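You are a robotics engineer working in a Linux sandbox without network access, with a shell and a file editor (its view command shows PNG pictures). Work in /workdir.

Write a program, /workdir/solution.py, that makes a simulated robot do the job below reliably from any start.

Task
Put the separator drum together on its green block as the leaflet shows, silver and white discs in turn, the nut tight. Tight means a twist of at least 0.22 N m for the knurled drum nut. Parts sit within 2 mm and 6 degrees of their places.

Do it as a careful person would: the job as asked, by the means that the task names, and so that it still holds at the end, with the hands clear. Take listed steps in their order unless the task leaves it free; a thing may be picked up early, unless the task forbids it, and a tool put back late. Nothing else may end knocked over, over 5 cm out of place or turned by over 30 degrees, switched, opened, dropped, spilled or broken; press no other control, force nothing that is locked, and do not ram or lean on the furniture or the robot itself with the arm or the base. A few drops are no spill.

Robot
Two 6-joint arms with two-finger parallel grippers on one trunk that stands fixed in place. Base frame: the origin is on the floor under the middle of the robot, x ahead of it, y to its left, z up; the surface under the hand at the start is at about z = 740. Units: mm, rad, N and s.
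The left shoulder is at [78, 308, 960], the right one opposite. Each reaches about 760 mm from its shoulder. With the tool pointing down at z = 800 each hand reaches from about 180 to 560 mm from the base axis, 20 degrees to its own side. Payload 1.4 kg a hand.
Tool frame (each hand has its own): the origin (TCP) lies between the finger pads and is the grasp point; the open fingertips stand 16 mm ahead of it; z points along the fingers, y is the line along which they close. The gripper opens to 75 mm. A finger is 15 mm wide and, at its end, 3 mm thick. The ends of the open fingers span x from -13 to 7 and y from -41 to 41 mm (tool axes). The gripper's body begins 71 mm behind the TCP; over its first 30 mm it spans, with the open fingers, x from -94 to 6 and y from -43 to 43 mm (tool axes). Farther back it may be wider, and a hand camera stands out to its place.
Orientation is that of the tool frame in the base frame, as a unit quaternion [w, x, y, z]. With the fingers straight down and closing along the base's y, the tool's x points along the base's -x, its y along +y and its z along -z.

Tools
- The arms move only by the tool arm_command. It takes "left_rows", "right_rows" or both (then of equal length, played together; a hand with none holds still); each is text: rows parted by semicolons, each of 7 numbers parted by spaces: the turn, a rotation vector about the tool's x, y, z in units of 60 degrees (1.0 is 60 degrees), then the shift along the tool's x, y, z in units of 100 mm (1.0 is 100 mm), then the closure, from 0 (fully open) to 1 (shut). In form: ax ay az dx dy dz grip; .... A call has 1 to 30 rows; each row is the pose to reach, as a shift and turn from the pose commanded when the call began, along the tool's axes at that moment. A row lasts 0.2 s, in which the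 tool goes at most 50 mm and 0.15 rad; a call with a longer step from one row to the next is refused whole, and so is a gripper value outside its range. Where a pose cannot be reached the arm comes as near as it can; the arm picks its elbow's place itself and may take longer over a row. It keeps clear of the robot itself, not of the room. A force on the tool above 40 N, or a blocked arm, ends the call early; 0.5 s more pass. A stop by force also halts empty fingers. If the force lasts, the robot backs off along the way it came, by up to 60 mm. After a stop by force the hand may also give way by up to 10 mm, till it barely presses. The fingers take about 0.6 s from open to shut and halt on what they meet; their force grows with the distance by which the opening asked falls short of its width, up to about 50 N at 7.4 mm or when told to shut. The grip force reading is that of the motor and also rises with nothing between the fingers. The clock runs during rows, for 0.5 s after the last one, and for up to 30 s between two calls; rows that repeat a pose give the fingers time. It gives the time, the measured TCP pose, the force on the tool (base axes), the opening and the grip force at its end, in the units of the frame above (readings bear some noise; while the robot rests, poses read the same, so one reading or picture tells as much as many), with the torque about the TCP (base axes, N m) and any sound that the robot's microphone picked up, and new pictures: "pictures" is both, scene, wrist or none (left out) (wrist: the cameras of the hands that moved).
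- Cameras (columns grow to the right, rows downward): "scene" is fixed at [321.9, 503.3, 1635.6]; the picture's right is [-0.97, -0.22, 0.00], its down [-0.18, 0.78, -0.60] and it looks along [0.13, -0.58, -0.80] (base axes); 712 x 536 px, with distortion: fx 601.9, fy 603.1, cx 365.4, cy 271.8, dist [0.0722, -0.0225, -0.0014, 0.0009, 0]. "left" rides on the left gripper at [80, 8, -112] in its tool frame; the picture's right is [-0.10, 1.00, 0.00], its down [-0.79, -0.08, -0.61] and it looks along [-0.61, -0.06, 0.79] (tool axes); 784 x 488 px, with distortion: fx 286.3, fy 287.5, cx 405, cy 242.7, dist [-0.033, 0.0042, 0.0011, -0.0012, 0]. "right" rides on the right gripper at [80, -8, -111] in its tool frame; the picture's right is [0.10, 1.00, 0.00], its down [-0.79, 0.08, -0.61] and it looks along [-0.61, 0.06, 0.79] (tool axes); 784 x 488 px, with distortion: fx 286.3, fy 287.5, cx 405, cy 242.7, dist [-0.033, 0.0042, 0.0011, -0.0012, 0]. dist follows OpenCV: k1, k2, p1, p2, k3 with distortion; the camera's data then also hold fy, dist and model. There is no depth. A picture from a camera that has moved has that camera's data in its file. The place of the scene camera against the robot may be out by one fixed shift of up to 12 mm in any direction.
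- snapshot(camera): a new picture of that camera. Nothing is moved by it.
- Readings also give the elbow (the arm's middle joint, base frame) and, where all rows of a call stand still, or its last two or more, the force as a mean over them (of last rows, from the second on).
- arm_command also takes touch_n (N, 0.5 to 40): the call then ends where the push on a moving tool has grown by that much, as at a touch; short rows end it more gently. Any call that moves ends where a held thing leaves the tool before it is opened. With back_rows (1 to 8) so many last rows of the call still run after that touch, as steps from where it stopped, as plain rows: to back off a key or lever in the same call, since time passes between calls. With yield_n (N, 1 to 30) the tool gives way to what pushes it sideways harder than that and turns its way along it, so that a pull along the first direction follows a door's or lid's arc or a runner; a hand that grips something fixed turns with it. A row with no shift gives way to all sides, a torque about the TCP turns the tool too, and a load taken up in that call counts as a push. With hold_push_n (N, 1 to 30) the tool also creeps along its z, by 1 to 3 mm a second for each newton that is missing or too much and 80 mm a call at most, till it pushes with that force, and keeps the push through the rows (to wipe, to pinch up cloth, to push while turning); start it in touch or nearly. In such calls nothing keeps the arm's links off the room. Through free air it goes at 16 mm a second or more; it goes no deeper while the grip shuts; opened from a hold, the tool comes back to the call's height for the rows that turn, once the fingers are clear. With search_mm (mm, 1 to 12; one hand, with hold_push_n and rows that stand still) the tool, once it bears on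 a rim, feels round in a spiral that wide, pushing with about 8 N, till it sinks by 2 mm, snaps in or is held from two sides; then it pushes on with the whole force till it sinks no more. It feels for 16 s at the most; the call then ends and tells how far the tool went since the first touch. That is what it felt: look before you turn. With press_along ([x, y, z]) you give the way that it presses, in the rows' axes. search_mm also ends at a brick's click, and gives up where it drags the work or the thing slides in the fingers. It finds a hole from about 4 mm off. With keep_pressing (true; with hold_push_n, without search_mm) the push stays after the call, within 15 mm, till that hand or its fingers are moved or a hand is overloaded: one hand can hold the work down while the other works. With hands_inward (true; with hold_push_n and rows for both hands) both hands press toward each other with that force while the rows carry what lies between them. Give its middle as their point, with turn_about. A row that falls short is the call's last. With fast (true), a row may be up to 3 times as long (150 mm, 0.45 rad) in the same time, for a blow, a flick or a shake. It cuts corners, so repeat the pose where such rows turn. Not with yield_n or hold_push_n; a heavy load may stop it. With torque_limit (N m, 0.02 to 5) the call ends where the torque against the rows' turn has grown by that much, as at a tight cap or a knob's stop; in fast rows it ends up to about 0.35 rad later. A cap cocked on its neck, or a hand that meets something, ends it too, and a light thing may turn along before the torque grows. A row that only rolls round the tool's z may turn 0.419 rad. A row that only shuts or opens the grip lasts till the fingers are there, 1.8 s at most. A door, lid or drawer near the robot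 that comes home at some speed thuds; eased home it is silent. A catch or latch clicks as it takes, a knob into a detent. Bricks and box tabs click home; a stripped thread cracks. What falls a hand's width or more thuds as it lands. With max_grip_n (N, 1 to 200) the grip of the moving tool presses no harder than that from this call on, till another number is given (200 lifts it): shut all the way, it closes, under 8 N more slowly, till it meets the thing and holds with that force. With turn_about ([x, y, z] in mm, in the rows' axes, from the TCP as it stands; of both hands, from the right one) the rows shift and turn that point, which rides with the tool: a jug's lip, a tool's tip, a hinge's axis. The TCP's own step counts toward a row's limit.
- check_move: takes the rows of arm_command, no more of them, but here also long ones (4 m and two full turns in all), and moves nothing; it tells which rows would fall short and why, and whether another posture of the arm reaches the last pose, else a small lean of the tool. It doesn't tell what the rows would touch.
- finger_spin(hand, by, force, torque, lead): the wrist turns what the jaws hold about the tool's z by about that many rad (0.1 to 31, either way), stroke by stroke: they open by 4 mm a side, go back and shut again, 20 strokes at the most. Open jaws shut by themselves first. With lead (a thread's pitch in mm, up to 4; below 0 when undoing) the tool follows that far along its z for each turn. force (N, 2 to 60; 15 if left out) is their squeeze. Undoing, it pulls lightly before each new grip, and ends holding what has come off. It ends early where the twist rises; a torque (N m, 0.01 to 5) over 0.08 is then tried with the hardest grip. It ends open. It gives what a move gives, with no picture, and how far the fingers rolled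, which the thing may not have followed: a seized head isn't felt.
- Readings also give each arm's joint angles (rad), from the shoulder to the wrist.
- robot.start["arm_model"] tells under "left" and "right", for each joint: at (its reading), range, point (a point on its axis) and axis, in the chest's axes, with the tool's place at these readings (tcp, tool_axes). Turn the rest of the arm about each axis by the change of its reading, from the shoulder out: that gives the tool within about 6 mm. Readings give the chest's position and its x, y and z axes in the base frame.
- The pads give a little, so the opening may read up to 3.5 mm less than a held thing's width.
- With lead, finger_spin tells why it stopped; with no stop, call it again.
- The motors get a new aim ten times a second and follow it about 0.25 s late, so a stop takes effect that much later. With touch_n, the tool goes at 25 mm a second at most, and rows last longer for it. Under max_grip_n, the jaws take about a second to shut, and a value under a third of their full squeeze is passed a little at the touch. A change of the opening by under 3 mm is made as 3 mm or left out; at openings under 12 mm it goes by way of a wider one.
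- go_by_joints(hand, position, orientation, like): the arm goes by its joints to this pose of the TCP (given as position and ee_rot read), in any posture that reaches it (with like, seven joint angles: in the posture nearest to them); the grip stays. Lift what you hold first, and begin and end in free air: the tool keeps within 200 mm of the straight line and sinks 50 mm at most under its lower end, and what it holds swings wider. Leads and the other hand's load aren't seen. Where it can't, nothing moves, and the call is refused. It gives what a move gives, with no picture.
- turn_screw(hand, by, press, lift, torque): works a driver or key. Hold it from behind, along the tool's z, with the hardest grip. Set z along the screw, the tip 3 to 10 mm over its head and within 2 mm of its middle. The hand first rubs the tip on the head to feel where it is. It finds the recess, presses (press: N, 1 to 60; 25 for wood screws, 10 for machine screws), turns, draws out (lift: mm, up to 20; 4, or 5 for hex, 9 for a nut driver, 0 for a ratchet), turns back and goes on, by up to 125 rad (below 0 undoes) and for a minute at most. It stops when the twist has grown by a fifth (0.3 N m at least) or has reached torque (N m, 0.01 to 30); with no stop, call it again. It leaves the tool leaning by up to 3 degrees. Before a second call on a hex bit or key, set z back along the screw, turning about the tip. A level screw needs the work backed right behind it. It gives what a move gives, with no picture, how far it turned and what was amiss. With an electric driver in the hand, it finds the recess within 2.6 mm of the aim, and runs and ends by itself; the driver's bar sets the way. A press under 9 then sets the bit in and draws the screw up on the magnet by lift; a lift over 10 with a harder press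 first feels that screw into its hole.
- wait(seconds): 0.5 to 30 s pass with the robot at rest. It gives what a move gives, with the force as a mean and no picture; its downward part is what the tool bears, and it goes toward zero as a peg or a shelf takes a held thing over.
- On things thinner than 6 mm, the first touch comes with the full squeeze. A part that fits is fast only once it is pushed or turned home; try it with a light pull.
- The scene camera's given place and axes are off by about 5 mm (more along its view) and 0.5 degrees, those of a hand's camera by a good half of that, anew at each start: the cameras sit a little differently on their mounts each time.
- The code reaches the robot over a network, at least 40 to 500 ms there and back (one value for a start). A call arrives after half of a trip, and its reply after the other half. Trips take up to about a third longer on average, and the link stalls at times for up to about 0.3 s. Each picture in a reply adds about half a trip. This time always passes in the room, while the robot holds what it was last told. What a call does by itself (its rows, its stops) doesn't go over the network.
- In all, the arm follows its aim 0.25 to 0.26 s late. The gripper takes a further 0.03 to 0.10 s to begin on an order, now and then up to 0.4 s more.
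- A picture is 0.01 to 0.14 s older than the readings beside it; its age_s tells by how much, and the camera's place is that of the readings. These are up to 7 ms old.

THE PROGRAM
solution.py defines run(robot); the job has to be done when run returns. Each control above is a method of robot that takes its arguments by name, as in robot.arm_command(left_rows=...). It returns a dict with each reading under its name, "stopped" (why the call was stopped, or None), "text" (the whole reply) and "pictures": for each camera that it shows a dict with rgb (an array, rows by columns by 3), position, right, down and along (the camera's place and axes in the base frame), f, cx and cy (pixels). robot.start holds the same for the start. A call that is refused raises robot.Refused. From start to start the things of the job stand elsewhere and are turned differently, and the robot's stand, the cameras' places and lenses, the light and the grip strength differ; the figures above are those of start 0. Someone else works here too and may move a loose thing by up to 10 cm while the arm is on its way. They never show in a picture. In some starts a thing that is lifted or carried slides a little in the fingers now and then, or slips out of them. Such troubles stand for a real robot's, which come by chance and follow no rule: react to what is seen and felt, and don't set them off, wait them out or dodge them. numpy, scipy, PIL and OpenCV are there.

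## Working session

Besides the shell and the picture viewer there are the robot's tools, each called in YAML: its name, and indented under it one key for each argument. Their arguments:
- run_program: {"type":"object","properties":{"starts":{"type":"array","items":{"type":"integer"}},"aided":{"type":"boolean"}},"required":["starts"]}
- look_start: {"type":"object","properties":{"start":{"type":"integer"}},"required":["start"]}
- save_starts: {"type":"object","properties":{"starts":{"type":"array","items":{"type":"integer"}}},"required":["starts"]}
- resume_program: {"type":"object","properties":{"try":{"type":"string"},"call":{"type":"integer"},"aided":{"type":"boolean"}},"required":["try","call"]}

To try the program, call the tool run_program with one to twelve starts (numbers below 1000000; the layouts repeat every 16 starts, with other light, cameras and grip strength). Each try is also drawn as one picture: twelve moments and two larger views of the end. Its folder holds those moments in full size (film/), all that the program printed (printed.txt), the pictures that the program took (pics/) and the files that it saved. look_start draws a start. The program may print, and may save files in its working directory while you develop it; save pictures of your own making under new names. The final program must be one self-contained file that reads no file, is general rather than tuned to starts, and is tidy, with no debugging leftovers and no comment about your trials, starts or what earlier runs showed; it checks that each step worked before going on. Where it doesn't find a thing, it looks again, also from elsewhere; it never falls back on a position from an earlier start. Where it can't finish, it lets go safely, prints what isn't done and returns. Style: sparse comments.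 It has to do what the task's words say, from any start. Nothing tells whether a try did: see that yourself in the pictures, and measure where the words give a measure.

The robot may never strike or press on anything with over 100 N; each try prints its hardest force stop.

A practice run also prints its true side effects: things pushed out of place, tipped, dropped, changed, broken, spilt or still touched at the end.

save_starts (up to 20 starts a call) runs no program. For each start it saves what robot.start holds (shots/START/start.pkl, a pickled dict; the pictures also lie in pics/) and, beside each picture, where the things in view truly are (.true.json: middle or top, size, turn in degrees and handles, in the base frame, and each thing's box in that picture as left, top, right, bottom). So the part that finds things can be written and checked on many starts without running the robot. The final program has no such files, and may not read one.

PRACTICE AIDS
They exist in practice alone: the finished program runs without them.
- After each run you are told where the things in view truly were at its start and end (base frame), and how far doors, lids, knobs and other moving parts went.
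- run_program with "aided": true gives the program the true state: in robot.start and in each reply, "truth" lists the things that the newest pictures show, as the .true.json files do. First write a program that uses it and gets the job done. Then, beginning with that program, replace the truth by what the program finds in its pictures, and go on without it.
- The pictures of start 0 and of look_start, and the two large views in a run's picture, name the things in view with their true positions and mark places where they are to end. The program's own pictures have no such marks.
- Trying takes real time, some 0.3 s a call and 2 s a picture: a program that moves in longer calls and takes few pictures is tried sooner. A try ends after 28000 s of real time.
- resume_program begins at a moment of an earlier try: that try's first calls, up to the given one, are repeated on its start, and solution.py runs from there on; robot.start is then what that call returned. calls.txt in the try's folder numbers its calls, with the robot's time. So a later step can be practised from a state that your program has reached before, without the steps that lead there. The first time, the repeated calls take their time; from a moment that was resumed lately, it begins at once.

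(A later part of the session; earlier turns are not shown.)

```bash
cd /workdir && cat src/a_arm.py
```

```text
"""Assembles the separator drum: hand cameras fit the parts' edges, a Kalman filter ties arms and parts together."""
from collections import namedtuple
from contextlib import suppress
from functools import cache

import cv2
import numpy as np
from scipy.linalg import block_diag
from scipy.ndimage import gaussian_filter1d
from scipy.spatial.transform import Rotation

UP = np.array([0.0, 0.0, 1.0])
JOINTS = [0, 1, 3, 4, 5, 6]


class Trouble(Exception):
    pass


class Shortfall(Trouble):
    pass


# ---------------------------------------------------------------- geometry

def rot(vector):
    return cv2.Rodrigues(np.asarray(vector, float))[0]


def rotvec(matrix):
    return Rotation.from_matrix(matrix).as_rotvec()


def turn(degrees):
    return rot(UP * np.radians(degrees))


def norm(v):
    return np.linalg.norm(v, axis=-1)


def unit(v):
    return v / np.maximum(norm(v), 1e-9)[..., None]


def wrap(degrees, period=360):
    return (degrees + period / 2) % period - period / 2


def bearing(v):
    return np.degrees(np.arctan2(v[1], v[0]))


def tool_axes(heading, pitch):
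    """Fingers down, their tips leaning by pitch toward heading (degrees)."""
    return turn(heading) @ rot([0, -np.radians(pitch), 0]) @ np.diag([-1.0, 1.0, -1.0])


class Pose:
    def __init__(self, R, p):
        self.R, self.p = np.array(R, float), np.array(p, float)

    def __matmul__(self, other):
        return Pose(self.R @ other.R, self.R @ other.p + self.p)

    def __add__(self, shift):
        return Pose(self.R, self.p + shift)

    def inverse(self):
        return Pose(self.R.T, -self.R.T @ self.p)

    def out(self, points):
        return points @ self.R.T + self.p

    def into(self, points):
        return (points - self.p) @ self.R

    def nudged(self, step):
        """Shifted by step[:3] and turned about its own origin by step[3:]."""
        return Pose(rot(step[3:]) @ self.R, self.p + step[:3])

    def minus(self, other):
        return np.r_[self.p - other.p, rotvec(self.R @ other.R.T)]

    @property
    def tilt(self):
        return np.degrees(np.arccos(np.clip(self.R[2, 2], -1, 1)))

    @property
    def yaw(self):
        return bearing(self.R[:, 1]) - 90


def upright(p, yaw=0.0):
    return Pose(turn(yaw), p)


class Chain:
    def __init__(self, start, side):
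        model = start["arm_model"][side]
        origin, axes = np.array(start["chest position"]), np.array(start["chest axes"])
        self.at = np.array(model["at"])[JOINTS]
        self.limits = np.array(model["range"])[JOINTS]
        self.points = np.array(model["point"])[JOINTS] @ axes + origin
        self.axes = unit(np.array(model["axis"])[JOINTS] @ axes)
        self.tcp = np.array(model["tcp"]) @ axes + origin
        self.tool = rot(rotvec((np.array(model["tool_axes"]) @ axes).T))

    def forward(self, q):
        """The tool's pose and its Jacobian."""
        R, t, axes, points = np.eye(3), np.zeros(3), [], []
        for axis, point, angle in zip(self.axes, self.points, q - self.at):
            axes.append(R @ axis)
            points.append(R @ point + t)
            step = rot(axis * angle)
            R, t = R @ step, t + R @ (point - step @ point)
        p, axes = R @ self.tcp + t, np.array(axes)
        return Pose(R @ self.tool, p), np.vstack([np.cross(axes, p - np.array(points)).T, axes.T])

    def inverse(self, goal, q):
        q, weight = q.copy(), np.array([1, 1, 1, 200, 200, 200.0])
        for _ in range(25):
            pose, J = self.forward(q)
            error = goal.minus(pose) * weight
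            if np.abs(error).max() < 0.005:
                return q
            J = J * weight[:, None]
            step = np.linalg.solve(J.T @ J + 4 * np.eye(6), J.T @ error)
            q += step * min(1, 0.4 / np.abs(step).max())
        return None

    def room(self, q):
        """The least angle by which q stays within the joints' ranges and short of a stretched elbow."""
        if q is None:
            return -1.0
        return min((q[2] - 0.3) / 2, np.min(q - self.limits[:, 0]), np.min(self.limits[:, 1] - q))
```

```bash
cd /workdir && cat src/b_vision.py
```

```text
# ---------------------------------------------------------------- shapes

def circle(r, z, count):
    a = np.linspace(0, 2 * np.pi, count, endpoint=False)
    return np.c_[r * np.cos(a), r * np.sin(a), np.full(count, z)], np.c_[-np.sin(a), np.cos(a), 0 * a]


def stroke(start, end, spacing):
    count = int(np.clip(norm(end - start) / spacing, 2, 22))
    along = (np.arange(count)[:, None] + 0.5) / count
    return start + along * (end - start), np.tile(unit(end - start), (count, 1))


class Round:
    """A turned part given by its section (radius, height), anticlockwise.

    Creases index the corners that always show, contours those that show only against the background,
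    flanks the sides that give a silhouette; skin is a circle on the surface where its colour is read.
    """

    def __init__(self, section, creases, contours, flanks, skin):
        self.section, self.creases, self.contours, self.flanks = np.array(section, float), creases, contours, flanks
        self.radius, self.height = self.section.max(axis=0)
        self.skin = circle(*skin, 36)[0]
        solid = np.zeros((int(self.height * 4) + 4, int(self.radius * 4) + 4), np.uint8)
        cv2.fillPoly(solid, [np.round(self.section * 4 + [0, 1]).astype(np.int32)], 1)
        self.solid = cv2.erode(solid, np.ones((3, 3), np.uint8)) > 0

    def contains(self, points):
        row = np.clip(points[..., 2] * 4 + 1.5, 0, self.solid.shape[0] - 1).astype(int)
        column = np.minimum(np.hypot(points[..., 0], points[..., 1]) * 4 + 0.5, self.solid.shape[1] - 1).astype(int)
        return self.solid[row, column]

    def edges(self, eye):
        lines = []
        for i in self.creases + self.contours:
            r, z = self.section[i]
            points, tangents = circle(r, z, int(np.clip(3 * r, 24, 72)))
            if i in self.contours:
                outward, rise = points[:, :2] @ eye[:2] / r - r, eye[2] - z
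                before, after = self.section[i] - self.section[i - 1], self.section[i + 1] - self.section[i]
                keep = (before[1] * outward > before[0] * rise) != (after[1] * outward > after[0] * rise)
                points, tangents = points[keep], tangents[keep]
            lines.append((points, tangents))
        for i in self.flanks:
            (r0, z0), (r1, z1) = self.section[i:i + 2]
            cosine = (r0 + (r1 - r0) / (z1 - z0) * (eye[2] - z0)) / max(np.hypot(eye[0], eye[1]), 1e-6)
            for side in (-1, 1) if abs(cosine) < 0.95 else ():
                a = np.arctan2(eye[1], eye[0]) + side * np.arccos(cosine)
                way = np.array([np.cos(a), np.sin(a), 0])
                lines.append(stroke(r0 * way + z0 * UP, r1 * way + z1 * UP, 2.2))
        return lines


class Blocky:
    """Boxes (half x, half y, bottom, top) less hollows; rims (half x, half y, height, post) show as edges.

    A slab (half x, half y, half height, rounding) shows only against the background.
    """

    def __init__(self, boxes, hollows, rims, skin, slab=None):
        self.boxes, self.hollows, self.slab, self.lines = boxes, hollows, slab, []
        self.radius = max(np.hypot(box[0], box[1]) for box in boxes)
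        self.height = max(box[3] for box in boxes)
        self.skin = circle(*skin, 36)[0]
        for a, b, z, post in rims:
            corners = np.array([[a, b, z], [-a, b, z], [-a, -b, z], [a, -b, z]], float)
            for start, end in zip(corners, np.roll(corners, -1, axis=0)):
                self.lines.append(stroke(start + 0.06 * (end - start), end - 0.06 * (end - start), 2.2))
                if post:
                    self.lines.append(stroke(start, start + post * UP, 1.2))

    def contains(self, points):
        x, y, z = np.abs(points[..., 0]), np.abs(points[..., 1]), points[..., 2]

        def within(boxes, skin):
            return np.any([(x < a - skin) & (y < b - skin) & (z > low + skin) & (z < high - skin)
                           for a, b, low, high in boxes], axis=0)
        return within(self.boxes, 0.3) & ~within(self.hollows, -0.3)

    def edges(self, eye):
        lines = list(self.lines)
        if self.slab:
            *half, rounding = self.slab
            middle, inner = UP * half[2], np.array(half) - rounding
            for signs in ((1, 0, 1), (1, 0, -1), (-1, 0, 1), (-1, 0, -1), (0, 1, 1), (0, 1, -1), (0, -1, 1), (0, -1, -1)):
                corner, along = inner * signs, inner * np.equal(signs, 0)
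                normal = unit(np.cross(along, eye - middle - corner))
                normal *= np.sign(normal @ corner)
                if (normal * corner).min() >= 0:
                    lines.append(stroke(*(middle + corner + rounding * normal + end * along for end in (-1, 1)), 2.2))
        return lines


def hidden(points, eye, shape, pose):
    """Which of the points lie behind the shape, seen from the eye."""
    start, way = pose.into(points), unit(eye - points) @ pose.R
    middle, size = UP * shape.height / 2, np.hypot(shape.radius, shape.height / 2)
    along = np.sum((middle - start) * way, axis=1)
    near = (norm(start + along[:, None] * way - middle) < size) & (along > -size)
    result = np.zeros(len(points), bool)
    if near.any():
        t = np.maximum(along[near] - size, 1.0)[:, None] + np.arange(0, 2 * size, 1.2)
        result[near] = shape.contains(start[near, None] + t[..., None] * way[near, None]).any(axis=1)
    return result


def hand_hulls(opening):
    """Convex pieces of a hand, as corner points in its tool frame."""
    cuts = [(16, -5, 2.7), (-12, -25, 7.4), (-30, -38, 15), (-50, -64, 24), (-72, -94, 24)]
    rings = [[(6.5, 0, z), (6.5, thick, z), (far, 0, z), (far, min(thick, 6), z)] for z, far, thick in cuts]
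    hulls = [(np.array(a + b) + [0, opening / 2, 0]) * [1, side, 1] for side in (-1, 1) for a, b in zip(rings, rings[1:])]
    return hulls + [np.array([(x, y, z) for x in (8, -94) for y in (-50, 50) for z in (-68, -125)], float)]


def finger_edges(opening):
    """The fingers' outlines as the hand's own camera sees them, in the tool frame."""
    outer = [(6.5, 2.47, 15), (6.5, 5.19, 0), (6.5, 7.37, -12), (6.5, 14.96, -30), (6.5, 23.26, -50)]
    pairs = [*zip(outer, outer[1:]), ((-8.32, 0, 12), (-33.82, 0, -25)), ((6.5, 0.6, 14.87), (6.5, 2.4, 14.87))]
    return [stroke(*((np.array(pair) + [0, opening / 2, 0]) * [1, side, 1]), 2.2) for side in (-1, 1) for pair in pairs]


# ---------------------------------------------------------------- pictures

class Sighting:
    """A fitted pose with its score and its normal equations (info, pull) about the expected pose."""

    def __init__(self, pose, score=0.0, share=0.0, info=None, pull=None, strain=0.0):
        self.pose, self.score, self.share, self.info, self.pull, self.strain = pose, score, share, info, pull, strain


class View:
    def __init__(self, picture):
        self.focal = np.array([picture["f"], picture.get("fy", picture["f"])])
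        self.middle = np.array([picture["cx"], picture["cy"]])
        self.dist = np.array(picture.get("dist", np.zeros(5)), float)
        axes = np.array([picture[key] for key in ("right", "down", "along")]).T
        self.camera = Pose(rot(rotvec(axes)), picture["position"])
        self.smooth = cv2.GaussianBlur(picture["rgb"].astype(np.float32), (0, 0), 0.7)
        self.free = np.zeros(self.smooth.shape[:2], np.uint8)
        self.free[4:-4, 4:-4] = 1
        self.grain = None

    def project(self, points):
        local = self.camera.into(points)
        depth = np.maximum(local[..., 2], 5.0)
        x, y = np.clip(local[..., 0] / depth, -2.2, 2.2), np.clip(local[..., 1] / depth, -2.2, 2.2)
        k1, k2, p1, p2, k3 = self.dist
        r2 = x * x + y * y
        gain = 1 + r2 * (k1 + r2 * (k2 + r2 * k3))
        bent = np.stack([x * gain + 2 * p1 * x * y + p2 * (r2 + 2 * x * x),
                         y * gain + p1 * (r2 + 2 * y * y) + 2 * p2 * x * y], axis=-1)
        return bent * self.focal + self.middle

    def gradient(self, points):
        """Pixels per mm: for each point a 2 x 3 matrix."""
        return np.stack([self.project(points + 0.1 * axis) - self.project(points) for axis in np.eye(3)], axis=-1) / 0.1

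    def on_level(self, uv, z):
        matrix = np.array([[self.focal[0], 0, self.middle[0]], [0, self.focal[1], self.middle[1]], [0, 0, 1]])
        xy = cv2.undistortPoints(np.array(uv, float).reshape(-1, 1, 2), matrix, self.dist)[:, 0]
        rays = np.c_[xy, np.ones(len(xy))] @ self.camera.R.T
        return self.camera.p + rays * ((z - self.camera.p[2]) / np.minimum(rays[:, 2], -0.05))[:, None]

    def sample(self, image, uv, mode=cv2.INTER_LINEAR):
        if len(uv) == 0:
            return np.zeros(uv.shape[:-1] + image.shape[2:])
        flat = uv.reshape(len(uv), -1, 2).astype(np.float32)
        return cv2.remap(image, flat, None, mode).reshape(uv.shape[:-1] + image.shape[2:])

    def shows(self, uv):
        return self.sample(self.free, uv, cv2.INTER_NEAREST) > 0

    def blank(self, hulls, margin):
        for hull in hulls:
            if self.camera.into(hull)[:, 2].min() > 10:
                corners = cv2.convexHull(np.round(self.project(hull)).astype(np.int32))
                cv2.fillConvexPoly(self.free, corners, 0)
                cv2.polylines(self.free, [corners], True, 0, 2 * margin)

    def visible(self, points, bodies):
        seen = self.shows(self.project(points))
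        for shape, pose in bodies:
            seen[seen] = ~hidden(points[seen], self.camera.p, shape, pose)
        return seen

    def trace(self, points, tangents):
        uv = self.project(points)
        return uv, unit(self.project(points + 0.2 * tangents) - uv)[:, ::-1] * [-1, 1]

    def outline(self, shape, pose, others=()):
        """Visible edge points and tangents in the shape's frame, and their share of those that face the camera."""
        points, tangents = (np.vstack(column) for column in zip(*shape.edges(pose.into(self.camera.p))))
        facing = ~hidden(pose.out(points), self.camera.p, shape, pose)
        points, tangents = points[facing], tangents[facing]
        seen = self.visible(pose.out(points), others)
        return points[seen], tangents[seen], seen.mean()

    def colours(self, shape, pose, others=()):
        points = pose.out(shape.skin)
        return self.sample(self.smooth, self.project(points[self.visible(points, [(shape, pose), *others])]))

    def edge_near(self, uv, normals, reach):
        """Offset along each normal to the likeliest edge within reach (pixels), and its strength from 0 to 1."""
        offsets = np.arange(-np.ceil(reach) - 1.5, np.ceil(reach) + 1.6, 0.5)
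        line = uv[:, None] + offsets[:, None] * normals[:, None]
        side = (normals[:, ::-1] * [1, -1])[:, None]
        colours = sum(self.sample(self.smooth, line + s * side) for s in (-1, 0, 1)) / 3
        contrast = norm(colours[:, 3:-1] - colours[:, 1:-3]) / (colours[:, 2:-2].mean(axis=2) + 60)
        light = (colours + 1) ** 1.6
        slope = norm(light[:, 2:] - light[:, :-2])
        left, mid, right = slope[:, :-2], slope[:, 1:-1], slope[:, 2:]
        peak = (mid >= left) & (mid > right) & self.shows(line[:, 2:-2])
        where = offsets[2:-2] + 0.25 * (right - left) / np.maximum(2 * mid - left - right, 1e-6) * peak
        strength = peak * np.clip((contrast - 0.015) / (contrast + 0.04), 0, 1)
        best = np.argmax(strength * np.exp(-2 * (where / reach) ** 2), axis=1)[:, None]
        return np.take_along_axis(where, best, 1)[:, 0], np.take_along_axis(strength, best, 1)[:, 0]

    def agreement(self, uv, normals):
        """How well the picture's gradients follow the normals, from -1 to 1."""
        if self.grain is None:
            soft = cv2.GaussianBlur(self.smooth, (0, 0), 0.6)
            gx, gy = (cv2.Sobel(soft, cv2.CV_32F, *d) / (soft.mean(axis=2, keepdims=True) + 60) for d in ((1, 0), (0, 1)))
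            doubled = np.dstack([(gx * gx - gy * gy).sum(axis=2), (2 * gx * gy).sum(axis=2)])
            doubled *= (self.free / (norm(doubled) + 0.06))[..., None]
            self.grain = cv2.GaussianBlur(doubled.astype(np.float32), (0, 0), 1.0)
        grain = self.sample(self.grain, uv)
        return grain[..., 0] * (normals[:, 0] ** 2 - normals[:, 1] ** 2) + grain[..., 1] * 2 * normals[:, 0] * normals[:, 1]

    def slide(self, shape, pose, offsets, others=()):
        """The agreement of the shape's outline with the picture for each shift in pixels."""
        points, tangents, share = self.outline(shape, pose, others)
        if len(points) < 15:
            return np.zeros(len(offsets))
        thin = max(1, len(points) // 90)
        uv, normals = self.trace(pose.out(points[::thin]), tangents[::thin] @ pose.R.T)
        return self.agreement(uv + offsets[:, None], normals).mean(axis=1) * share ** 0.3

    def fit(self, shape, expected, spread, start, others=(), reaches=(4, 3, 2.5, 2, 1.5, 1.5)):
        """Refines start on the picture's edges; spread is the covariance about the expected pose."""
        pose, prior = start, np.linalg.inv(spread + 1e-9 * np.eye(6))
        for count, reach in enumerate(reaches):
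            if count % 3 == 0:
                local, tangents, share = self.outline(shape, pose, others)
                if len(local) < 15:
                    return Sighting(pose)
            points = pose.out(local)
            uv, normals = self.trace(points, tangents @ pose.R.T)
            offset, strength = self.edge_near(uv, normals, reach)
            strength = strength * np.clip(0.3 + 1.4 * self.agreement(uv + offset[:, None] * normals, normals), 0, 1)
            push = np.einsum("ni,nij->nj", normals, self.gradient(points))
            J = np.c_[push, np.cross(points - pose.p, push)]
            off, step = pose.minus(expected), np.zeros(6)
            for _ in range(3):
                weight = strength / (1 + ((offset - J @ step) / (reach / 3)) ** 2) * min(3, 400 / len(J))
                info, pull = J.T @ (J * weight[:, None]), J.T @ (weight * (offset + J @ off))
                step = np.linalg.solve(info + prior, pull) - off
            pose = expected.nudged(off + step)
        score = np.mean(strength * np.exp(-((offset - J @ step) / 0.9) ** 2))
        return Sighting(pose, score, share, info, pull, (off + step) @ prior @ (off + step))

    def track(self, shape, expected, spread, others=()):
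        """The best fit within the spread."""
        arm = expected.R @ UP * shape.height / 3
        G = self.gradient(expected.p + arm)
        H = np.c_[G, np.cross(arm, G)]
        blur = H @ spread @ H.T + np.eye(2)
        reach = np.minimum(3.5 * np.sqrt(np.diag(blur)), 70)
        offsets = np.stack(np.meshgrid(*(np.arange(-(r // 1.5), r // 1.5 + 1) * 1.5 for r in reach)), -1).reshape(-1, 2)
        strain = np.sum(offsets @ np.linalg.inv(blur) * offsets, axis=1)
        offsets, strain = offsets[strain < 14], strain[strain < 14]
        scores = self.slide(shape, expected, offsets, others) - 0.005 * strain
        fits = []
        for i in peaks(offsets, scores, 4, 3):
            if scores[i] > 0.7 * scores.max() or not fits:
                start = expected.nudged(spread @ H.T @ np.linalg.solve(blur, offsets[i]))
                fits.append(self.fit(shape, expected, spread, start, others))
        return max(fits, key=lambda fit: fit.score - 0.003 * fit.strain)


def peaks(places, scores, apart, count):
    """Indices of the best scores whose places lie apart."""
    left, found = np.ones(len(scores), bool), []
    while left.any() and len(found) < count:
        found.append(np.flatnonzero(left)[np.argmax(scores[left])])
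        left &= norm(places - places[found[-1]]) > apart
    return found
```

```bash
cd /workdir && cat src/c_world.py
```

```text
# ---------------------------------------------------------------- the parts

TABLE, BOARD = 740.0, 750.3


class Kind:
    """A sort of part: how many there are, where they rest (height, doubt) and a test of their colour."""

    def __init__(self, name, shape, count, level, tint, weight=0.0):
        self.name, self.shape, self.count, self.level, self.tint, self.weight = name, shape, count, level, tint, weight

    def matches(self, colours):
        return self.tint(colours[..., 0] + 5, colours[..., 1] + 5, colours[..., 2] + 5)


def pale(r, g, b):
    return (r < 1.7 * g) & (b < 1.25 * g) & (r > 0.75 * g) & (g > 45)


BLOCK = Kind("block", Blocky([(58.7, 48.7, 1.2, 15), (33.85, 33.85, 13, 23.8)], [(16, 16, 16, 40)],
                             [(33.85, 33.85, 23.8, 0), (33.85, 33.85, 16.1, 0), (16, 16, 23.8, 0), (16, 16, 16.1, 0)],
                             (27, 24.3), (59.8, 49.75, 8, 3.4)),
             1, (TABLE, 0.3), lambda r, g, b: (g > 1.08 * r) & (g > 1.1 * b))
BOTTOM = Kind("drum bottom", Round([(0, 8), (32, 8), (32, 14.1), (24.5, 14.1), (24.5, 16.1), (6.4, 19.8), (6.4, 76.3),
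                                    (5.9, 76.3), (5.9, 87.7), (4.85, 88.7), (0, 88.7)], [2, 4, 9], [1], [5, 7], (28.5, 14.2)),
              1, (BOARD - 3, 5), pale, 0.6)
RING = Kind("sealing ring", Round([(29.6, 4.6), (25.5, 4.6), (25.5, 0), (29.6, 0), (29.6, 4.6)], [0, 1], [2, 3], [3], (27.5, 4.7)),
            1, (BOARD + 9, 0.5), lambda r, g, b: (r < 80) & (g < 80) & (b < 80))
HOLDER = Kind("disc holder", Round([(6.9, 0), (23.1, 0.35), (23.1, 0.5), (12.7, 11.2), (9.45, 11.2), (9.45, 47.3), (7.1, 50.3),
                                    (6.9, 50.3)], [1, 7], [5, 6], [2, 4], (17, 7)),
              1, (BOARD, 0.5), lambda r, g, b: (b > 1.5 * r) & (b > 1.22 * g), 0.1)
DISC = Kind("disc", Round([(10, 0), (23.9, 0), (23.9, 2), (13.95, 12), (10, 12)], [3, 4], [1, 2], [2], (19, 7.1)),
            7, (BOARD + 12, 0.4), pale, 0.1)
CONE = Kind("red cone", Round([(10, 0), (24, 0), (24, 1.8), (14, 11.7), (12.5, 11.7), (12.5, 22), (10, 22)],
                              [5, 6], [1, 2], [2, 4], (19, 7)),
            1, (BOARD + 12, 0.4), lambda r, g, b: (r > 1.7 * g) & (r > 1.7 * b), 0.1)
COVER = Kind("drum cover", Round([(7, 0), (29.6, 0), (29.6, 35.5), (15.95, 49.3), (15.95, 58.1), (7, 58.1)],
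                                 [2, 4, 5], [1], [1, 2, 3], (23, 42.4)),
             1, (BOARD - 3, 5), pale, 0.7)
NUT = Kind("drum nut", Round([(6.3, 0), (16, 0), (17.3, 1.6), (17.3, 11.2), (16, 13.1), (6.3, 13.1)],
                             [4, 5], [1, 2, 3], [2], (17.35, 6)),
           1, (BOARD, 0.5), lambda r, g, b: (r > 1.35 * b) & (g > 1.2 * b), 0.4)
KINDS = [BLOCK, CONE, HOLDER, RING, NUT, COVER, BOTTOM, DISC]
FOOT = Blocky([(14.5, 14.5, 0, 8)], [(0, 0, 0, 0)], [(14.5, 14.5, 0.3, 7.2)], (10, 0))


# ---------------------------------------------------------------- what is known

class Belief:
    """A Kalman filter; each node owns a slice of its error state."""

    def __init__(self):
        self.P, self.nodes = np.zeros((0, 0)), []

    def enrol(self, node, doubts):
        node.index = len(self.P) + np.arange(len(doubts))
        self.P = block_diag(self.P, np.diag(np.square(doubts)))
        self.nodes.append(node)

    def loosen(self, index, doubts, keep=1.0):
        self.P[index] *= np.reshape(keep, (-1, 1))
        self.P[:, index] *= keep
        self.P[index, index] += np.square(doubts)

    def update(self, H, info, pull):
        gain = self.P @ H.T @ np.linalg.inv(np.eye(len(H)) + info @ H @ self.P @ H.T)
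        change = gain @ pull
        self.P = self.P - gain @ info @ H @ self.P
        self.P = (self.P + self.P.T) / 2
        for node in self.nodes:
            node.correct(change[node.index])


def about(twists, lever):
    """Twists (columns) taken at a point that lies by lever from their own."""
    return np.vstack([twists[:3] + np.cross(twists[3:].T, lever).T, twists[3:]])


class Node:
    """A pose that rides on its parent (None: the room)."""

    def __init__(self, belief, parent, local, doubts):
        self.belief, self.parent, self.local = belief, parent, local
        belief.enrol(self, doubts)

    @property
    def pose(self):
        return self.parent.pose @ self.local if self.parent else self.local

    def correct(self, change):
        self.local = self.local.nudged(change)

    def jacobian(self, point):
        J = self.parent.jacobian(point) if self.parent else np.zeros((6, len(self.belief.P)))
        R = self.parent.pose.R if self.parent else np.eye(3)
        J[:, self.index] += about(block_diag(R, R), point - self.pose.p)
        return J

    def against(self, other):
        """How the error state moves this node relative to the other."""
        point = self.pose.p
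        return self.jacobian(point) - (other.jacobian(point) if other else 0)

    def loosen(self, doubts):
        self.belief.loosen(self.index, doubts)

    def hand_to(self, parent):
        frame = parent.pose if parent else upright([0, 0, 0])
        change = np.eye(len(self.belief.P))
        change[self.index] = block_diag(frame.R.T, frame.R.T) @ self.against(parent)
        self.belief.P = change @ self.belief.P @ change.T
        self.parent, self.local = parent, frame.inverse() @ self.pose

    def reset(self, parent, local, doubts):
        self.parent, self.local = parent, local
        self.belief.loosen(self.index, doubts, 0.0)

    def pin(self, local, doubts):
        """Takes it as known that the node lies at this pose on its parent."""
        info = np.diag(1 / np.square(doubts))
        self.belief.update(np.eye(len(self.belief.P))[self.index], info, info @ local.minus(self.local))


class Excess:
    """By what share a thing looks larger than its shape, which one camera takes for its being nearer."""

    def __init__(self, belief, doubt):
        self.belief, self.doubt, self.share = belief, doubt, 0.0
        belief.enrol(self, [doubt])

    def correct(self, change):
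        self.share += change[0]

    def reset(self):
        self.share = 0.0
        self.belief.loosen(self.index, [self.doubt], 0.0)


class Thing(Node):
    def __init__(self, belief, kind):
        super().__init__(belief, None, upright([0, 0, 0]), np.zeros(6))
        self.kind, self.shape, self.name = kind, kind.shape, kind.name
        self.excess = Excess(belief, 0.15 / min(kind.shape.radius, 40))
        self.found, self.seen, self.home, self.pips = False, None, None, np.zeros(2)

    @property
    def fitted(self):
        return isinstance(self.parent, Thing)

    @property
    def held(self):
        return self.parent is not None and not self.fitted

    @property
    def root(self):
        return self.parent.root if self.fitted else self

    @property
    def slip(self):
        """How far it may have gone unnoticed: in the fingers, or pushed where it stands."""
        if self.held:
            return np.array([4, 0.5, 4, 0.04, 0.2, 0.04])
        return np.array([5, 5, 0, 0, 0, 0.1] if self.kind is BLOCK else [5, 5, 5, 0.1, 0.1, 0])

    def apparent(self, lens):
        """The pose in which the lens should see it, and how the error state moves that pose."""
        ray, H = self.pose.p - lens.pose.p, self.against(lens)
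        H[:3, self.excess.index[0]] = -ray
        return self.pose + -self.excess.share * ray, H


def pip_evidence(view, pose, bodies):
    """A weighted vote, positive where a disc's flank shows the six pips that only silver discs bear, and its weight."""
    points = pose.out(np.array([circle(r, 26 - r, 144)[0] for r in np.arange(16.5, 21.1, 0.5)]))
    normals = unit(unit(points[4] - pose.out(UP * 7.5)) + pose.R[:, 2])
    clear = np.sum(unit(view.camera.p - points[4]) * normals, axis=1) > 0.4
    for row in points[[0, -1]]:
        clear &= view.visible(row + 0.3 * normals, bodies)
    clear = (clear & np.roll(clear, 2) & np.roll(clear, -2)).reshape(6, -1)
    if not clear.any(axis=0).all():
        return np.zeros(2)
    shine = np.log(view.sample(view.smooth, view.project(points)).mean(axis=2) + 10)
    bumps = np.abs(shine[3:7] - (shine[:4] + shine[6:]) / 2).max(axis=0).reshape(6, -1)
    folded = (bumps * clear).sum(axis=0) / clear.sum(axis=0)
    distance = norm(view.camera.p - pose.p)
    vote = np.log(1e-3 + (folded.max() - np.median(folded)) * (distance / 39) ** 2)
    return np.array([np.clip(vote, -2, 2), 1]) * (150 / distance) ** 4


class World:
    def __init__(self):
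        self.belief = Belief()
        self.parts = {kind: [Thing(self.belief, kind) for _ in range(kind.count)] for kind in KINDS}

    @property
    def things(self):
        return [thing for parts in self.parts.values() for thing in parts if thing.root.found]

    def missing(self, kind):
        return [thing for thing in self.parts[kind] if not thing.found]

    def forget(self, thing):
        thing.parent, thing.local, thing.found, thing.pips = None, thing.pose, False, np.zeros(2)

    def doubt(self, *kinds):
        """Forgets where the loose things of these kinds are, so that they are looked for anew."""
        for thing in self.things:
            if thing.kind in kinds and not thing.parent:
                self.forget(thing)

    def riders(self, thing):
        return [other for parts in self.parts.values() for other in parts if other.root is thing and other is not thing]

    def bodies(self, but=None):
        return [(thing.shape, thing.pose) for thing in self.things if thing is not but]

    def sight(self, view, lens, thing, doubts=np.zeros(6)):
        """The thing's best fit within what is believed and these further doubts, if it is a likely one."""
        view.camera, (pose, H), others = lens.pose, thing.apparent(lens), self.bodies(thing)
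        own = H[:, thing.index] * doubts
        sighting = view.track(thing.shape, pose, H @ self.belief.P @ H.T + own @ own.T, others)
        return sighting if self.plausible(view, thing.kind, sighting, others) else None

    def sight_lower(self, view, lens, thing):
        """Seeks a held thing farther down the fingers, and takes it to be there if it shows plainly."""
        places, down = [], -UP @ thing.parent.pose.R
        local = thing.local
        for drop in np.arange(14, thing.shape.height - 20, 14):
            thing.local = local + down * drop
            if (sighting := self.sight(view, lens, thing, thing.slip)) and sighting.score > 0.45:
                places.append((sighting.score, thing.local, sighting))
        _, thing.local, sighting = max(places, key=lambda place: place[0], default=(0, local, None))
        return sighting

    def plausible(self, view, kind, sighting, others, new=False):
        least = 0.4 if new else 0.26 + 0.01 * sighting.strain if kind is BLOCK else 0.33
        if sighting.score < least or sighting.share < (0.55 if new else 0.15) or sighting.strain > 25:
            return False
        colours = view.colours(kind.shape, sighting.pose, others)
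        if not new and (len(colours) < 8 or sighting.score > 0.55):
            return True
        return len(colours) >= 8 and kind.matches(colours).mean() > 0.4

    def absorb(self, view, lens, thing, sighting):
        """Edges err together, so a fit is trusted no further than a fraction of a pixel in place and size."""
        if thing.kind is DISC and not thing.fitted:
            thing.pips += pip_evidence(view, sighting.pose, self.bodies())
        ray = thing.pose.p - lens.pose.p
        pixel = norm(ray) / view.focal[0]
        depth = 0.25 * pixel / min(thing.shape.radius, 35) * ray
        floor = block_diag((0.15 * pixel) ** 2 * np.eye(3) + np.outer(depth, depth), 0.004 ** 2 * np.eye(3))
        damp = np.linalg.inv(np.eye(6) + sighting.info @ floor)
        self.belief.update(thing.apparent(lens)[1], damp @ sighting.info, damp @ sighting.pull)
        thing.seen, view.camera = sighting, lens.pose

    def observe(self, view, lens, focus):
        """Fits the things that the view shows, the plainest first; loose ones in focus are also sought nearby."""
        def plainness(thing):
            share = view.outline(thing.shape, thing.pose, self.bodies(thing))[2]
            return (share > 0.25) * share * min(thing.shape.radius, 40) / norm(thing.pose.p - lens.pose.p)

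        for thing in self.things:
            thing.seen = None
        for size, thing in sorted(((plainness(thing), thing) for thing in self.things), key=lambda pair: -pair[0]):
            if size < 0.04:
                break
            sighting = self.sight(view, lens, thing)
            if thing in focus and (not thing.fitted or thing.kind is RING and not self.parts[COVER][0].fitted):
                astray = self.sight(view, lens, thing, thing.slip)
                if thing.held and not (sighting or astray):
                    astray = self.sight_lower(view, lens, thing)
                if astray and astray.score > (sighting.score + 0.06 if sighting else 0.4):
                    thing.loosen(thing.slip)
                    sighting = astray
            if sighting:
                self.absorb(view, lens, thing, sighting)

    def candidates(self, view, kind, level):
        """Poses on the level where the picture looks most like the kind, found tile by tile."""
        shape, lift = kind.shape, UP * kind.shape.height / 3
        tinted = cv2.blur((kind.matches(view.smooth) * view.free).astype(np.float32), (41, 41))
        tiles = np.mgrid[12:view.free.shape[1]:24, 12:view.free.shape[0]:24].reshape(2, -1).T
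        offsets = np.mgrid[-12:13:2, -12:13:2].reshape(2, -1).T
        poses, scores = [], []
        for tile, p in zip(tiles, view.on_level(tiles, level + lift[2]) - lift):
            if tinted[tile[1], tile[0]] < (0.1 if kind is BLOCK else 0.02) or norm(p - view.camera.p) > 480:
                continue
            for yaw in range(0, 180, 6) if kind is BLOCK else [0]:
                if 200 < p[0] < 680 and abs(p[1]) < 620:
                    score = view.slide(shape, upright(p, yaw), offsets)
                    poses.append(upright(view.on_level(tile + offsets[score.argmax()], level + lift[2])[0] - lift, yaw))
                    scores.append(score.max())
        places = np.array([pose.p for pose in poses])
        return [poses[i] for i in peaks(places, np.array(scores), 12, 4 + 2 * kind.count) if scores[i] > 0.12]

    def discover(self, view, lens, kind, anywhere):
        """Finds the missing things of a kind that the view shows, on their usual level or anywhere."""
        level, doubt = (BOARD, 10) if anywhere and kind is not BLOCK else kind.level
        lean = 0.12 if doubt > 1 and (anywhere or kind is COVER) else 0.004
        doubts = np.array([12, 12, doubt, lean, lean, 0.1 if kind is BLOCK else 0.001])
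        view.camera, first = lens.pose, self.missing(kind)[0]
        load = [(rider.shape, first.pose.inverse() @ rider.pose) for rider in self.riders(first)]
        found = []
        for pose in self.candidates(view, kind, level):
            H, others = lens.jacobian(pose.p), self.bodies() + [(shape, pose @ local) for shape, local in load]
            spread = np.diag(doubts ** 2) + H @ self.belief.P @ H.T
            sighting = view.fit(kind.shape, pose, spread, pose, others, (6, 5, 4, 3, 3, 2, 2, 1.5, 1.5))
            if self.plausible(view, kind, sighting, others, new=not load):
                found.append((sighting.score, view.camera.inverse() @ sighting.pose, pose.yaw))
        for (_, seen, yaw) in sorted(found, key=lambda entry: -entry[0]):
            view.camera = lens.pose
            ray = view.camera.R @ seen.p
            p = view.camera.p + ray * (level - view.camera.p[2]) / ray[2]
            if not self.missing(kind) or any(norm((p - thing.pose.p)[:2]) < 0.6 * (kind.shape.radius + thing.shape.radius)
                                             for thing in self.things if thing.kind is not BLOCK and thing.pose.p[2] < level + 40):
                continue
            thing = self.missing(kind)[0]
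            thing.reset(None, upright(p, yaw), doubts)
            thing.found, (pose, H) = True, thing.apparent(lens)
            sighting = view.fit(kind.shape, pose, H @ self.belief.P @ H.T, view.camera @ seen, self.bodies(thing), (3, 2, 1.5, 1.5))
            thing.found = self.plausible(view, kind, sighting, self.bodies(thing), new=not load)
            if thing.found:
                self.absorb(view, lens, thing, sighting)
```

```bash
cd /workdir && cat src/d_hand.py
```

```text
# ---------------------------------------------------------------- the arms

STIFFNESS = np.array([80.0, 80.0, 80.0, 5.0, 5.0, 5.0]) * 1000
SAG = np.array([0, -5, -2.5, -0.7, 0, 0]) / 1000
FRICTION = np.array([7, 24.5, 18.5, 16, 12, 12.5]) / 1000
BACKLASH = np.array([3, 2, 0.5, 0.7, 2, 1]) / 1000
DRIFT = np.array([2.5, 2.5, 2.5, 4, 4, 4]) / 1000
MID_POSTURE = np.array([0, 0.7, 1.2, 0.9, 1.57, 0])
FULLY_OPEN = 75.0
TIP = np.array([0.0, 0.0, 15.5])


class Arm:
    """Knows where the tool truly is and drives it there against friction and backlash.

    The belief holds its joints' offsets, their slopes, their slow drift and the shift of its base.
    """

    def __init__(self, robot, side, belief):
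        self.robot, self.side, self.belief = robot, side, belief
        self.chain = Chain(robot.start, side)
        self.errors, self.shift, self.play = np.zeros((3, 6)), np.zeros(3), np.zeros(6)
        belief.enrol(self, np.r_[0.008, 0.015, 0.015, 0.045, 0.025, 0.035, np.full(6, 0.006), DRIFT, 12, 4, 4])
        self.q = self.chain.at.copy()
        self.aim, self.way = self.q.copy(), np.zeros(6)
        self.closure, self.held = 0.0, None
        self.read(robot.start)
        self.lens = self.mount(robot.start)

    def offsets(self, q):
        return self.errors[0] + self.errors[1] * (q - MID_POSTURE) + self.errors[2]

    def correct(self, change):
        self.errors += change[:18].reshape(3, 6)
        self.shift += change[18:]
        self.joints = self.q + self.offsets(self.q) + self.play
        pose, self.J = self.chain.forward(self.joints)
        self.pose = pose + self.shift

    def jacobian(self, point):
        J, twists = np.zeros((6, len(self.belief.P))), about(self.J, point - self.pose.p)
        J[:, self.index] = np.hstack([twists, twists * (self.q - MID_POSTURE), twists, np.eye(6, 3)])
        return J

    def told_pose(self, reply):
        w, x, y, z = reply[self.side + "_ee_rot"]
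        return Pose(Rotation.from_quat([x, y, z, w]).as_matrix(), reply[self.side + "_position"])

    def read(self, reply):
        q = np.array(reply[self.side + "_joint angles"])[JOINTS]
        pose, J = self.chain.forward(q)
        q += np.linalg.pinv(J[:3]) @ (reply[self.side + "_position"] - pose.p)
        play = np.clip(self.play - (q - self.q), -BACKLASH, BACKLASH)
        keep = np.exp(-np.abs(q - self.q).max() / 0.4)
        self.belief.loosen(self.index[12:18], np.hypot(DRIFT * np.sqrt(1 - keep ** 2), 0.25 * (play - self.play)), keep)
        self.errors[2] *= keep
        self.q, self.play, self.reply = q, play, reply
        self.opening = reply[self.side + "_opening"]
        self.correct(np.zeros(21))

    def mount(self, reply):
        """Finds how the camera sits on the hand from the outlines of the fingers."""
        view = View(reply["pictures"][self.side])
        told = self.told_pose(reply).inverse() @ view.camera
        points, tangents = (np.vstack(column) for column in zip(*finger_edges(self.opening)))
        prior, off = np.diag([1 / 2.5 ** 2] * 3 + [1 / 0.004 ** 2] * 3), np.zeros(6)
        for reach in (14, 12, 10, 8, 6, 5, 4, 3, 3, 2, 2, 1.5, 1.5):
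            view.camera = told.nudged(off)
            uv, normals = view.trace(points, tangents)
            offset, strength = view.edge_near(uv, normals, reach)
            push = -np.einsum("ni,nij->nj", normals, view.gradient(points))
            J = np.c_[push, np.cross(points - view.camera.p, push)]
            weight = strength / (1 + (offset / (reach / 3)) ** 2)
            off = np.linalg.solve(J.T @ (J * weight[:, None]) + prior, J.T @ (weight * (offset + J @ off)))
        if np.mean((np.abs(offset) < 1) & (strength > 0.2)) < 0.55:
            return Node(self.belief, self, told, [3, 3, 3, 0.005, 0.005, 0.005])
        return Node(self.belief, self, told.nudged(off), [0.6, 0.4, 0.6, 0.003, 0.003, 0.003])

    def hulls(self):
        return [self.pose.out(hull) for hull in hand_hulls(self.opening)]

    def view(self, picture):
        view = View(picture)
        view.camera = self.lens.pose
        view.blank(self.hulls(), 3)
        return view

    def heading(self, point):
        return bearing(point - self.chain.points[0])

    def solve(self, goal, margin=0.05, seed=None):
        """The true joint angles for a pose, or None where it is out of reach."""
        if seed is None:
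            seed = MID_POSTURE + [np.radians(self.heading(goal.p)) * self.chain.axes[0, 2], 0, 0, 0, 0, 0]
        joints = self.chain.inverse(goal + -self.shift, seed)
        return joints if joints is not None and self.chain.room(joints - self.offsets(joints)) > margin else None

    def solve_leaning(self, goal, seed):
        """Leans the fingers outward as far as it takes to reach the goal's place."""
        across = turn(self.heading(goal.p)) @ [0, -1, 0]
        for lean in np.radians(np.arange(0, 45, 1.5)):
            joints = self.solve(Pose(rot(across * lean) @ goal.R, goal.p), 0.04, seed)
            if joints is not None:
                return joints
        raise Trouble(f"the {self.side} hand cannot reach {np.round(goal.p)}")

    def lead(self, way, joints=None):
        """How far the aim must lead the joints for them to go that way and to bear the load."""
        pose, J = self.chain.forward(self.joints if joints is None else joints)
        lead = SAG + way * FRICTION
        lead[1] *= (norm((pose.p - self.chain.points[0])[:2]) - 58) / 392
        if self.held:
            lever = pose.R @ self.held.local.out(UP * self.held.shape.height / 3)
            lead += about(J, lever)[2] * self.held.kind.weight / STIFFNESS
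        return lead

    def send(self, aims, **options):
        poses = [self.chain.forward(self.aim)[0]]
        steps = []
        for last, aim in zip([self.aim, *aims], aims):
            gap = np.abs(self.chain.forward(aim)[0].minus(poses[-1]))
            count = int(max(norm(gap[:3]) / 44, norm(gap[3:]) / 0.14)) + 1
            steps += [last + (aim - last) * (i + 1) / count for i in range(count)]
            poses += [self.chain.forward(step)[0] for step in steps[-count:]]
        for first in range(0, len(steps), 30):
            rows = [poses[first].inverse() @ pose for pose in poses[first + 1:first + 31]]
            text = ";".join(" ".join(f"{x:.6f}" for x in (*rotvec(row.R) * 3 / np.pi, *row.p / 100, self.closure)) for row in rows)
            self.call(self.robot.arm_command, **{self.side + "_rows": text}, **options)
            self.aim = steps[first + len(rows) - 1]
            if self.reply["stopped"] or "out of reach" in self.reply["text"]:
                why = self.reply["stopped"]
                self.regain()
                raise Trouble(why) if why else Shortfall(f"the {self.side} hand fell short")

    def call(self, control, **arguments):
        try:
            self.read(control(**arguments))
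        except self.robot.Refused as refusal:
            raise Trouble(f"the robot refused: {refusal}") from refusal

    def regain(self):
        """A call that ends early leaves the aim unknown, so it is set anew where the arm stands."""
        self.aim, self.way = self.q.copy(), np.zeros(6)
        position, orientation, like = (self.reply[self.side + key] for key in ("_position", "_ee_rot", "_joint angles"))
        self.call(self.robot.go_by_joints, hand=self.side, position=position, orientation=orientation, like=like)

    def aims_along(self, poses):
        """The aims that take the joints through the poses."""
        aims, joints, turning = [], self.joints, self.joints.copy()
        for pose in poses:
            joints = self.solve_leaning(pose, joints)
            moved = np.where(np.abs(joints - turning) > 0.0006, joints - turning, 0)
            self.way, turning = np.where(moved != 0, np.sign(moved), self.way), turning + moved
            aims.append(joints - self.offsets(joints - self.errors[0]) + self.way * BACKLASH + self.lead(self.way, joints))
        return aims

    def move(self, *goals, speed=30.0):
        """Takes the fingertips through the goals in straight lines, at up to speed mm a row."""
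        tip = upright(TIP)
        poses, start = [], self.pose @ tip
        for goal in goals:
            gap = (goal @ tip).minus(start)
            length = max(norm(gap[:3]), 280 * norm(gap[3:]))
            if length < 0.5 and goal is not goals[-1]:
                continue
            count = int(1.5 * length / speed) + 2
            shares = (1 - np.cos(np.pi * np.arange(1, count + 1) / count)) / 2
            poses += [start.nudged(gap * share) @ tip.inverse() for share in (*shares, 1, 1)]
            start = goal @ tip
        self.send(self.aims_along(poses))

    def turns_to(self, local, target):
        """The turns of the shoulder and the wrist's two bends that bring a point of the hand to the target."""
        point = self.pose.out(local)
        levers = about(self.J, point - self.pose.p)[:3, [1, 3, 4]]
        return np.linalg.solve(levers, target - point), norm(levers.T)

    def miss(self, local, target):
        """By how much the point would pass the target if the shoulder alone were lowered."""
        turns, levers = self.turns_to(local, target)
        return norm((turns * levers)[1:])

    def trim(self, local, target, within):
        """Slow steps stick and jump, so the wrist is tapped into line with short pulses."""
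        extra, last = np.zeros(2), np.zeros(2)
        for _ in range(10):
            turns, levers = (values[1:] for values in self.turns_to(local, target))
            wanted = np.sign(turns) * (np.abs(turns) * levers > 0.7 * within)
            if norm(turns * levers) < within:
                break
            extra = np.where(turns * last <= 0, 0, extra + 0.35 * (np.abs(turns) > 0.65 * np.abs(last)))
            pulse, last, self.way = np.zeros(6), turns * np.abs(wanted), np.zeros(6)
            pulse[3:5] = wanted * (1.35 + extra + np.minimum(np.abs(turns) / [0.006, 0.004], 2.5))
            self.send([self.q + self.lead(pulse), self.q + self.lead(0)])

    def dip(self, local, height, slack):
        """Lowers a point of the hand to the height by the shoulder alone; tells whether it came within the slack."""
        lever = -about(self.J, self.pose.R @ local)[2, 1]
        shoulder = np.array([0, 1, 0, 0, 0, 0])
        aim = self.q + self.lead(shoulder) - shoulder * max(0, 2 - slack) / lever
        self.way, most = 1.0 * shoulder, np.inf
        for _ in range(4):
            left = self.pose.out(local)[2] - height
            if left > slack:
                aims = [aim + share * shoulder * min(left, most) / lever for share in (0.25, 0.5, 0.75, 1, 1)]
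                self.send(aims)
                aim, most = aims[-1], 3.0
        return self.pose.out(local)[2] - height <= slack

    def shake(self, size, beats=8):
        """Rocks the wrist about its aim, which frees a part that sticks."""
        aim, a = self.aim, np.arange(beats) * np.pi / 2
        swings = size * np.linspace(1, 0.4, beats)[:, None] * np.c_[np.zeros((beats, 3)), np.cos(a), 1.5 * np.sin(a), np.cos(a)]
        self.send([*(aim + swings), aim])

    def torque(self):
        return abs(self.reply[self.side + "_moment"][2])

    def relax(self):
        """Takes back the aim's lead, so that the hand does not spring when it lets go."""
        self.way = np.zeros(6)
        self.send([self.q + self.lead(0)] * 2)

    def set_opening(self, width, force=200, onward=()):
        """Sets the fingers and goes briskly through any poses onward; opening under load may cut the call short."""
        self.closure, aims = 1 - min(width, FULLY_OPEN) / FULLY_OPEN, self.aims_along(onward) or [self.aim] * 2
        try:
            self.send([self.aim, *aims], max_grip_n=force)
        except Shortfall:
            self.send(aims)
```

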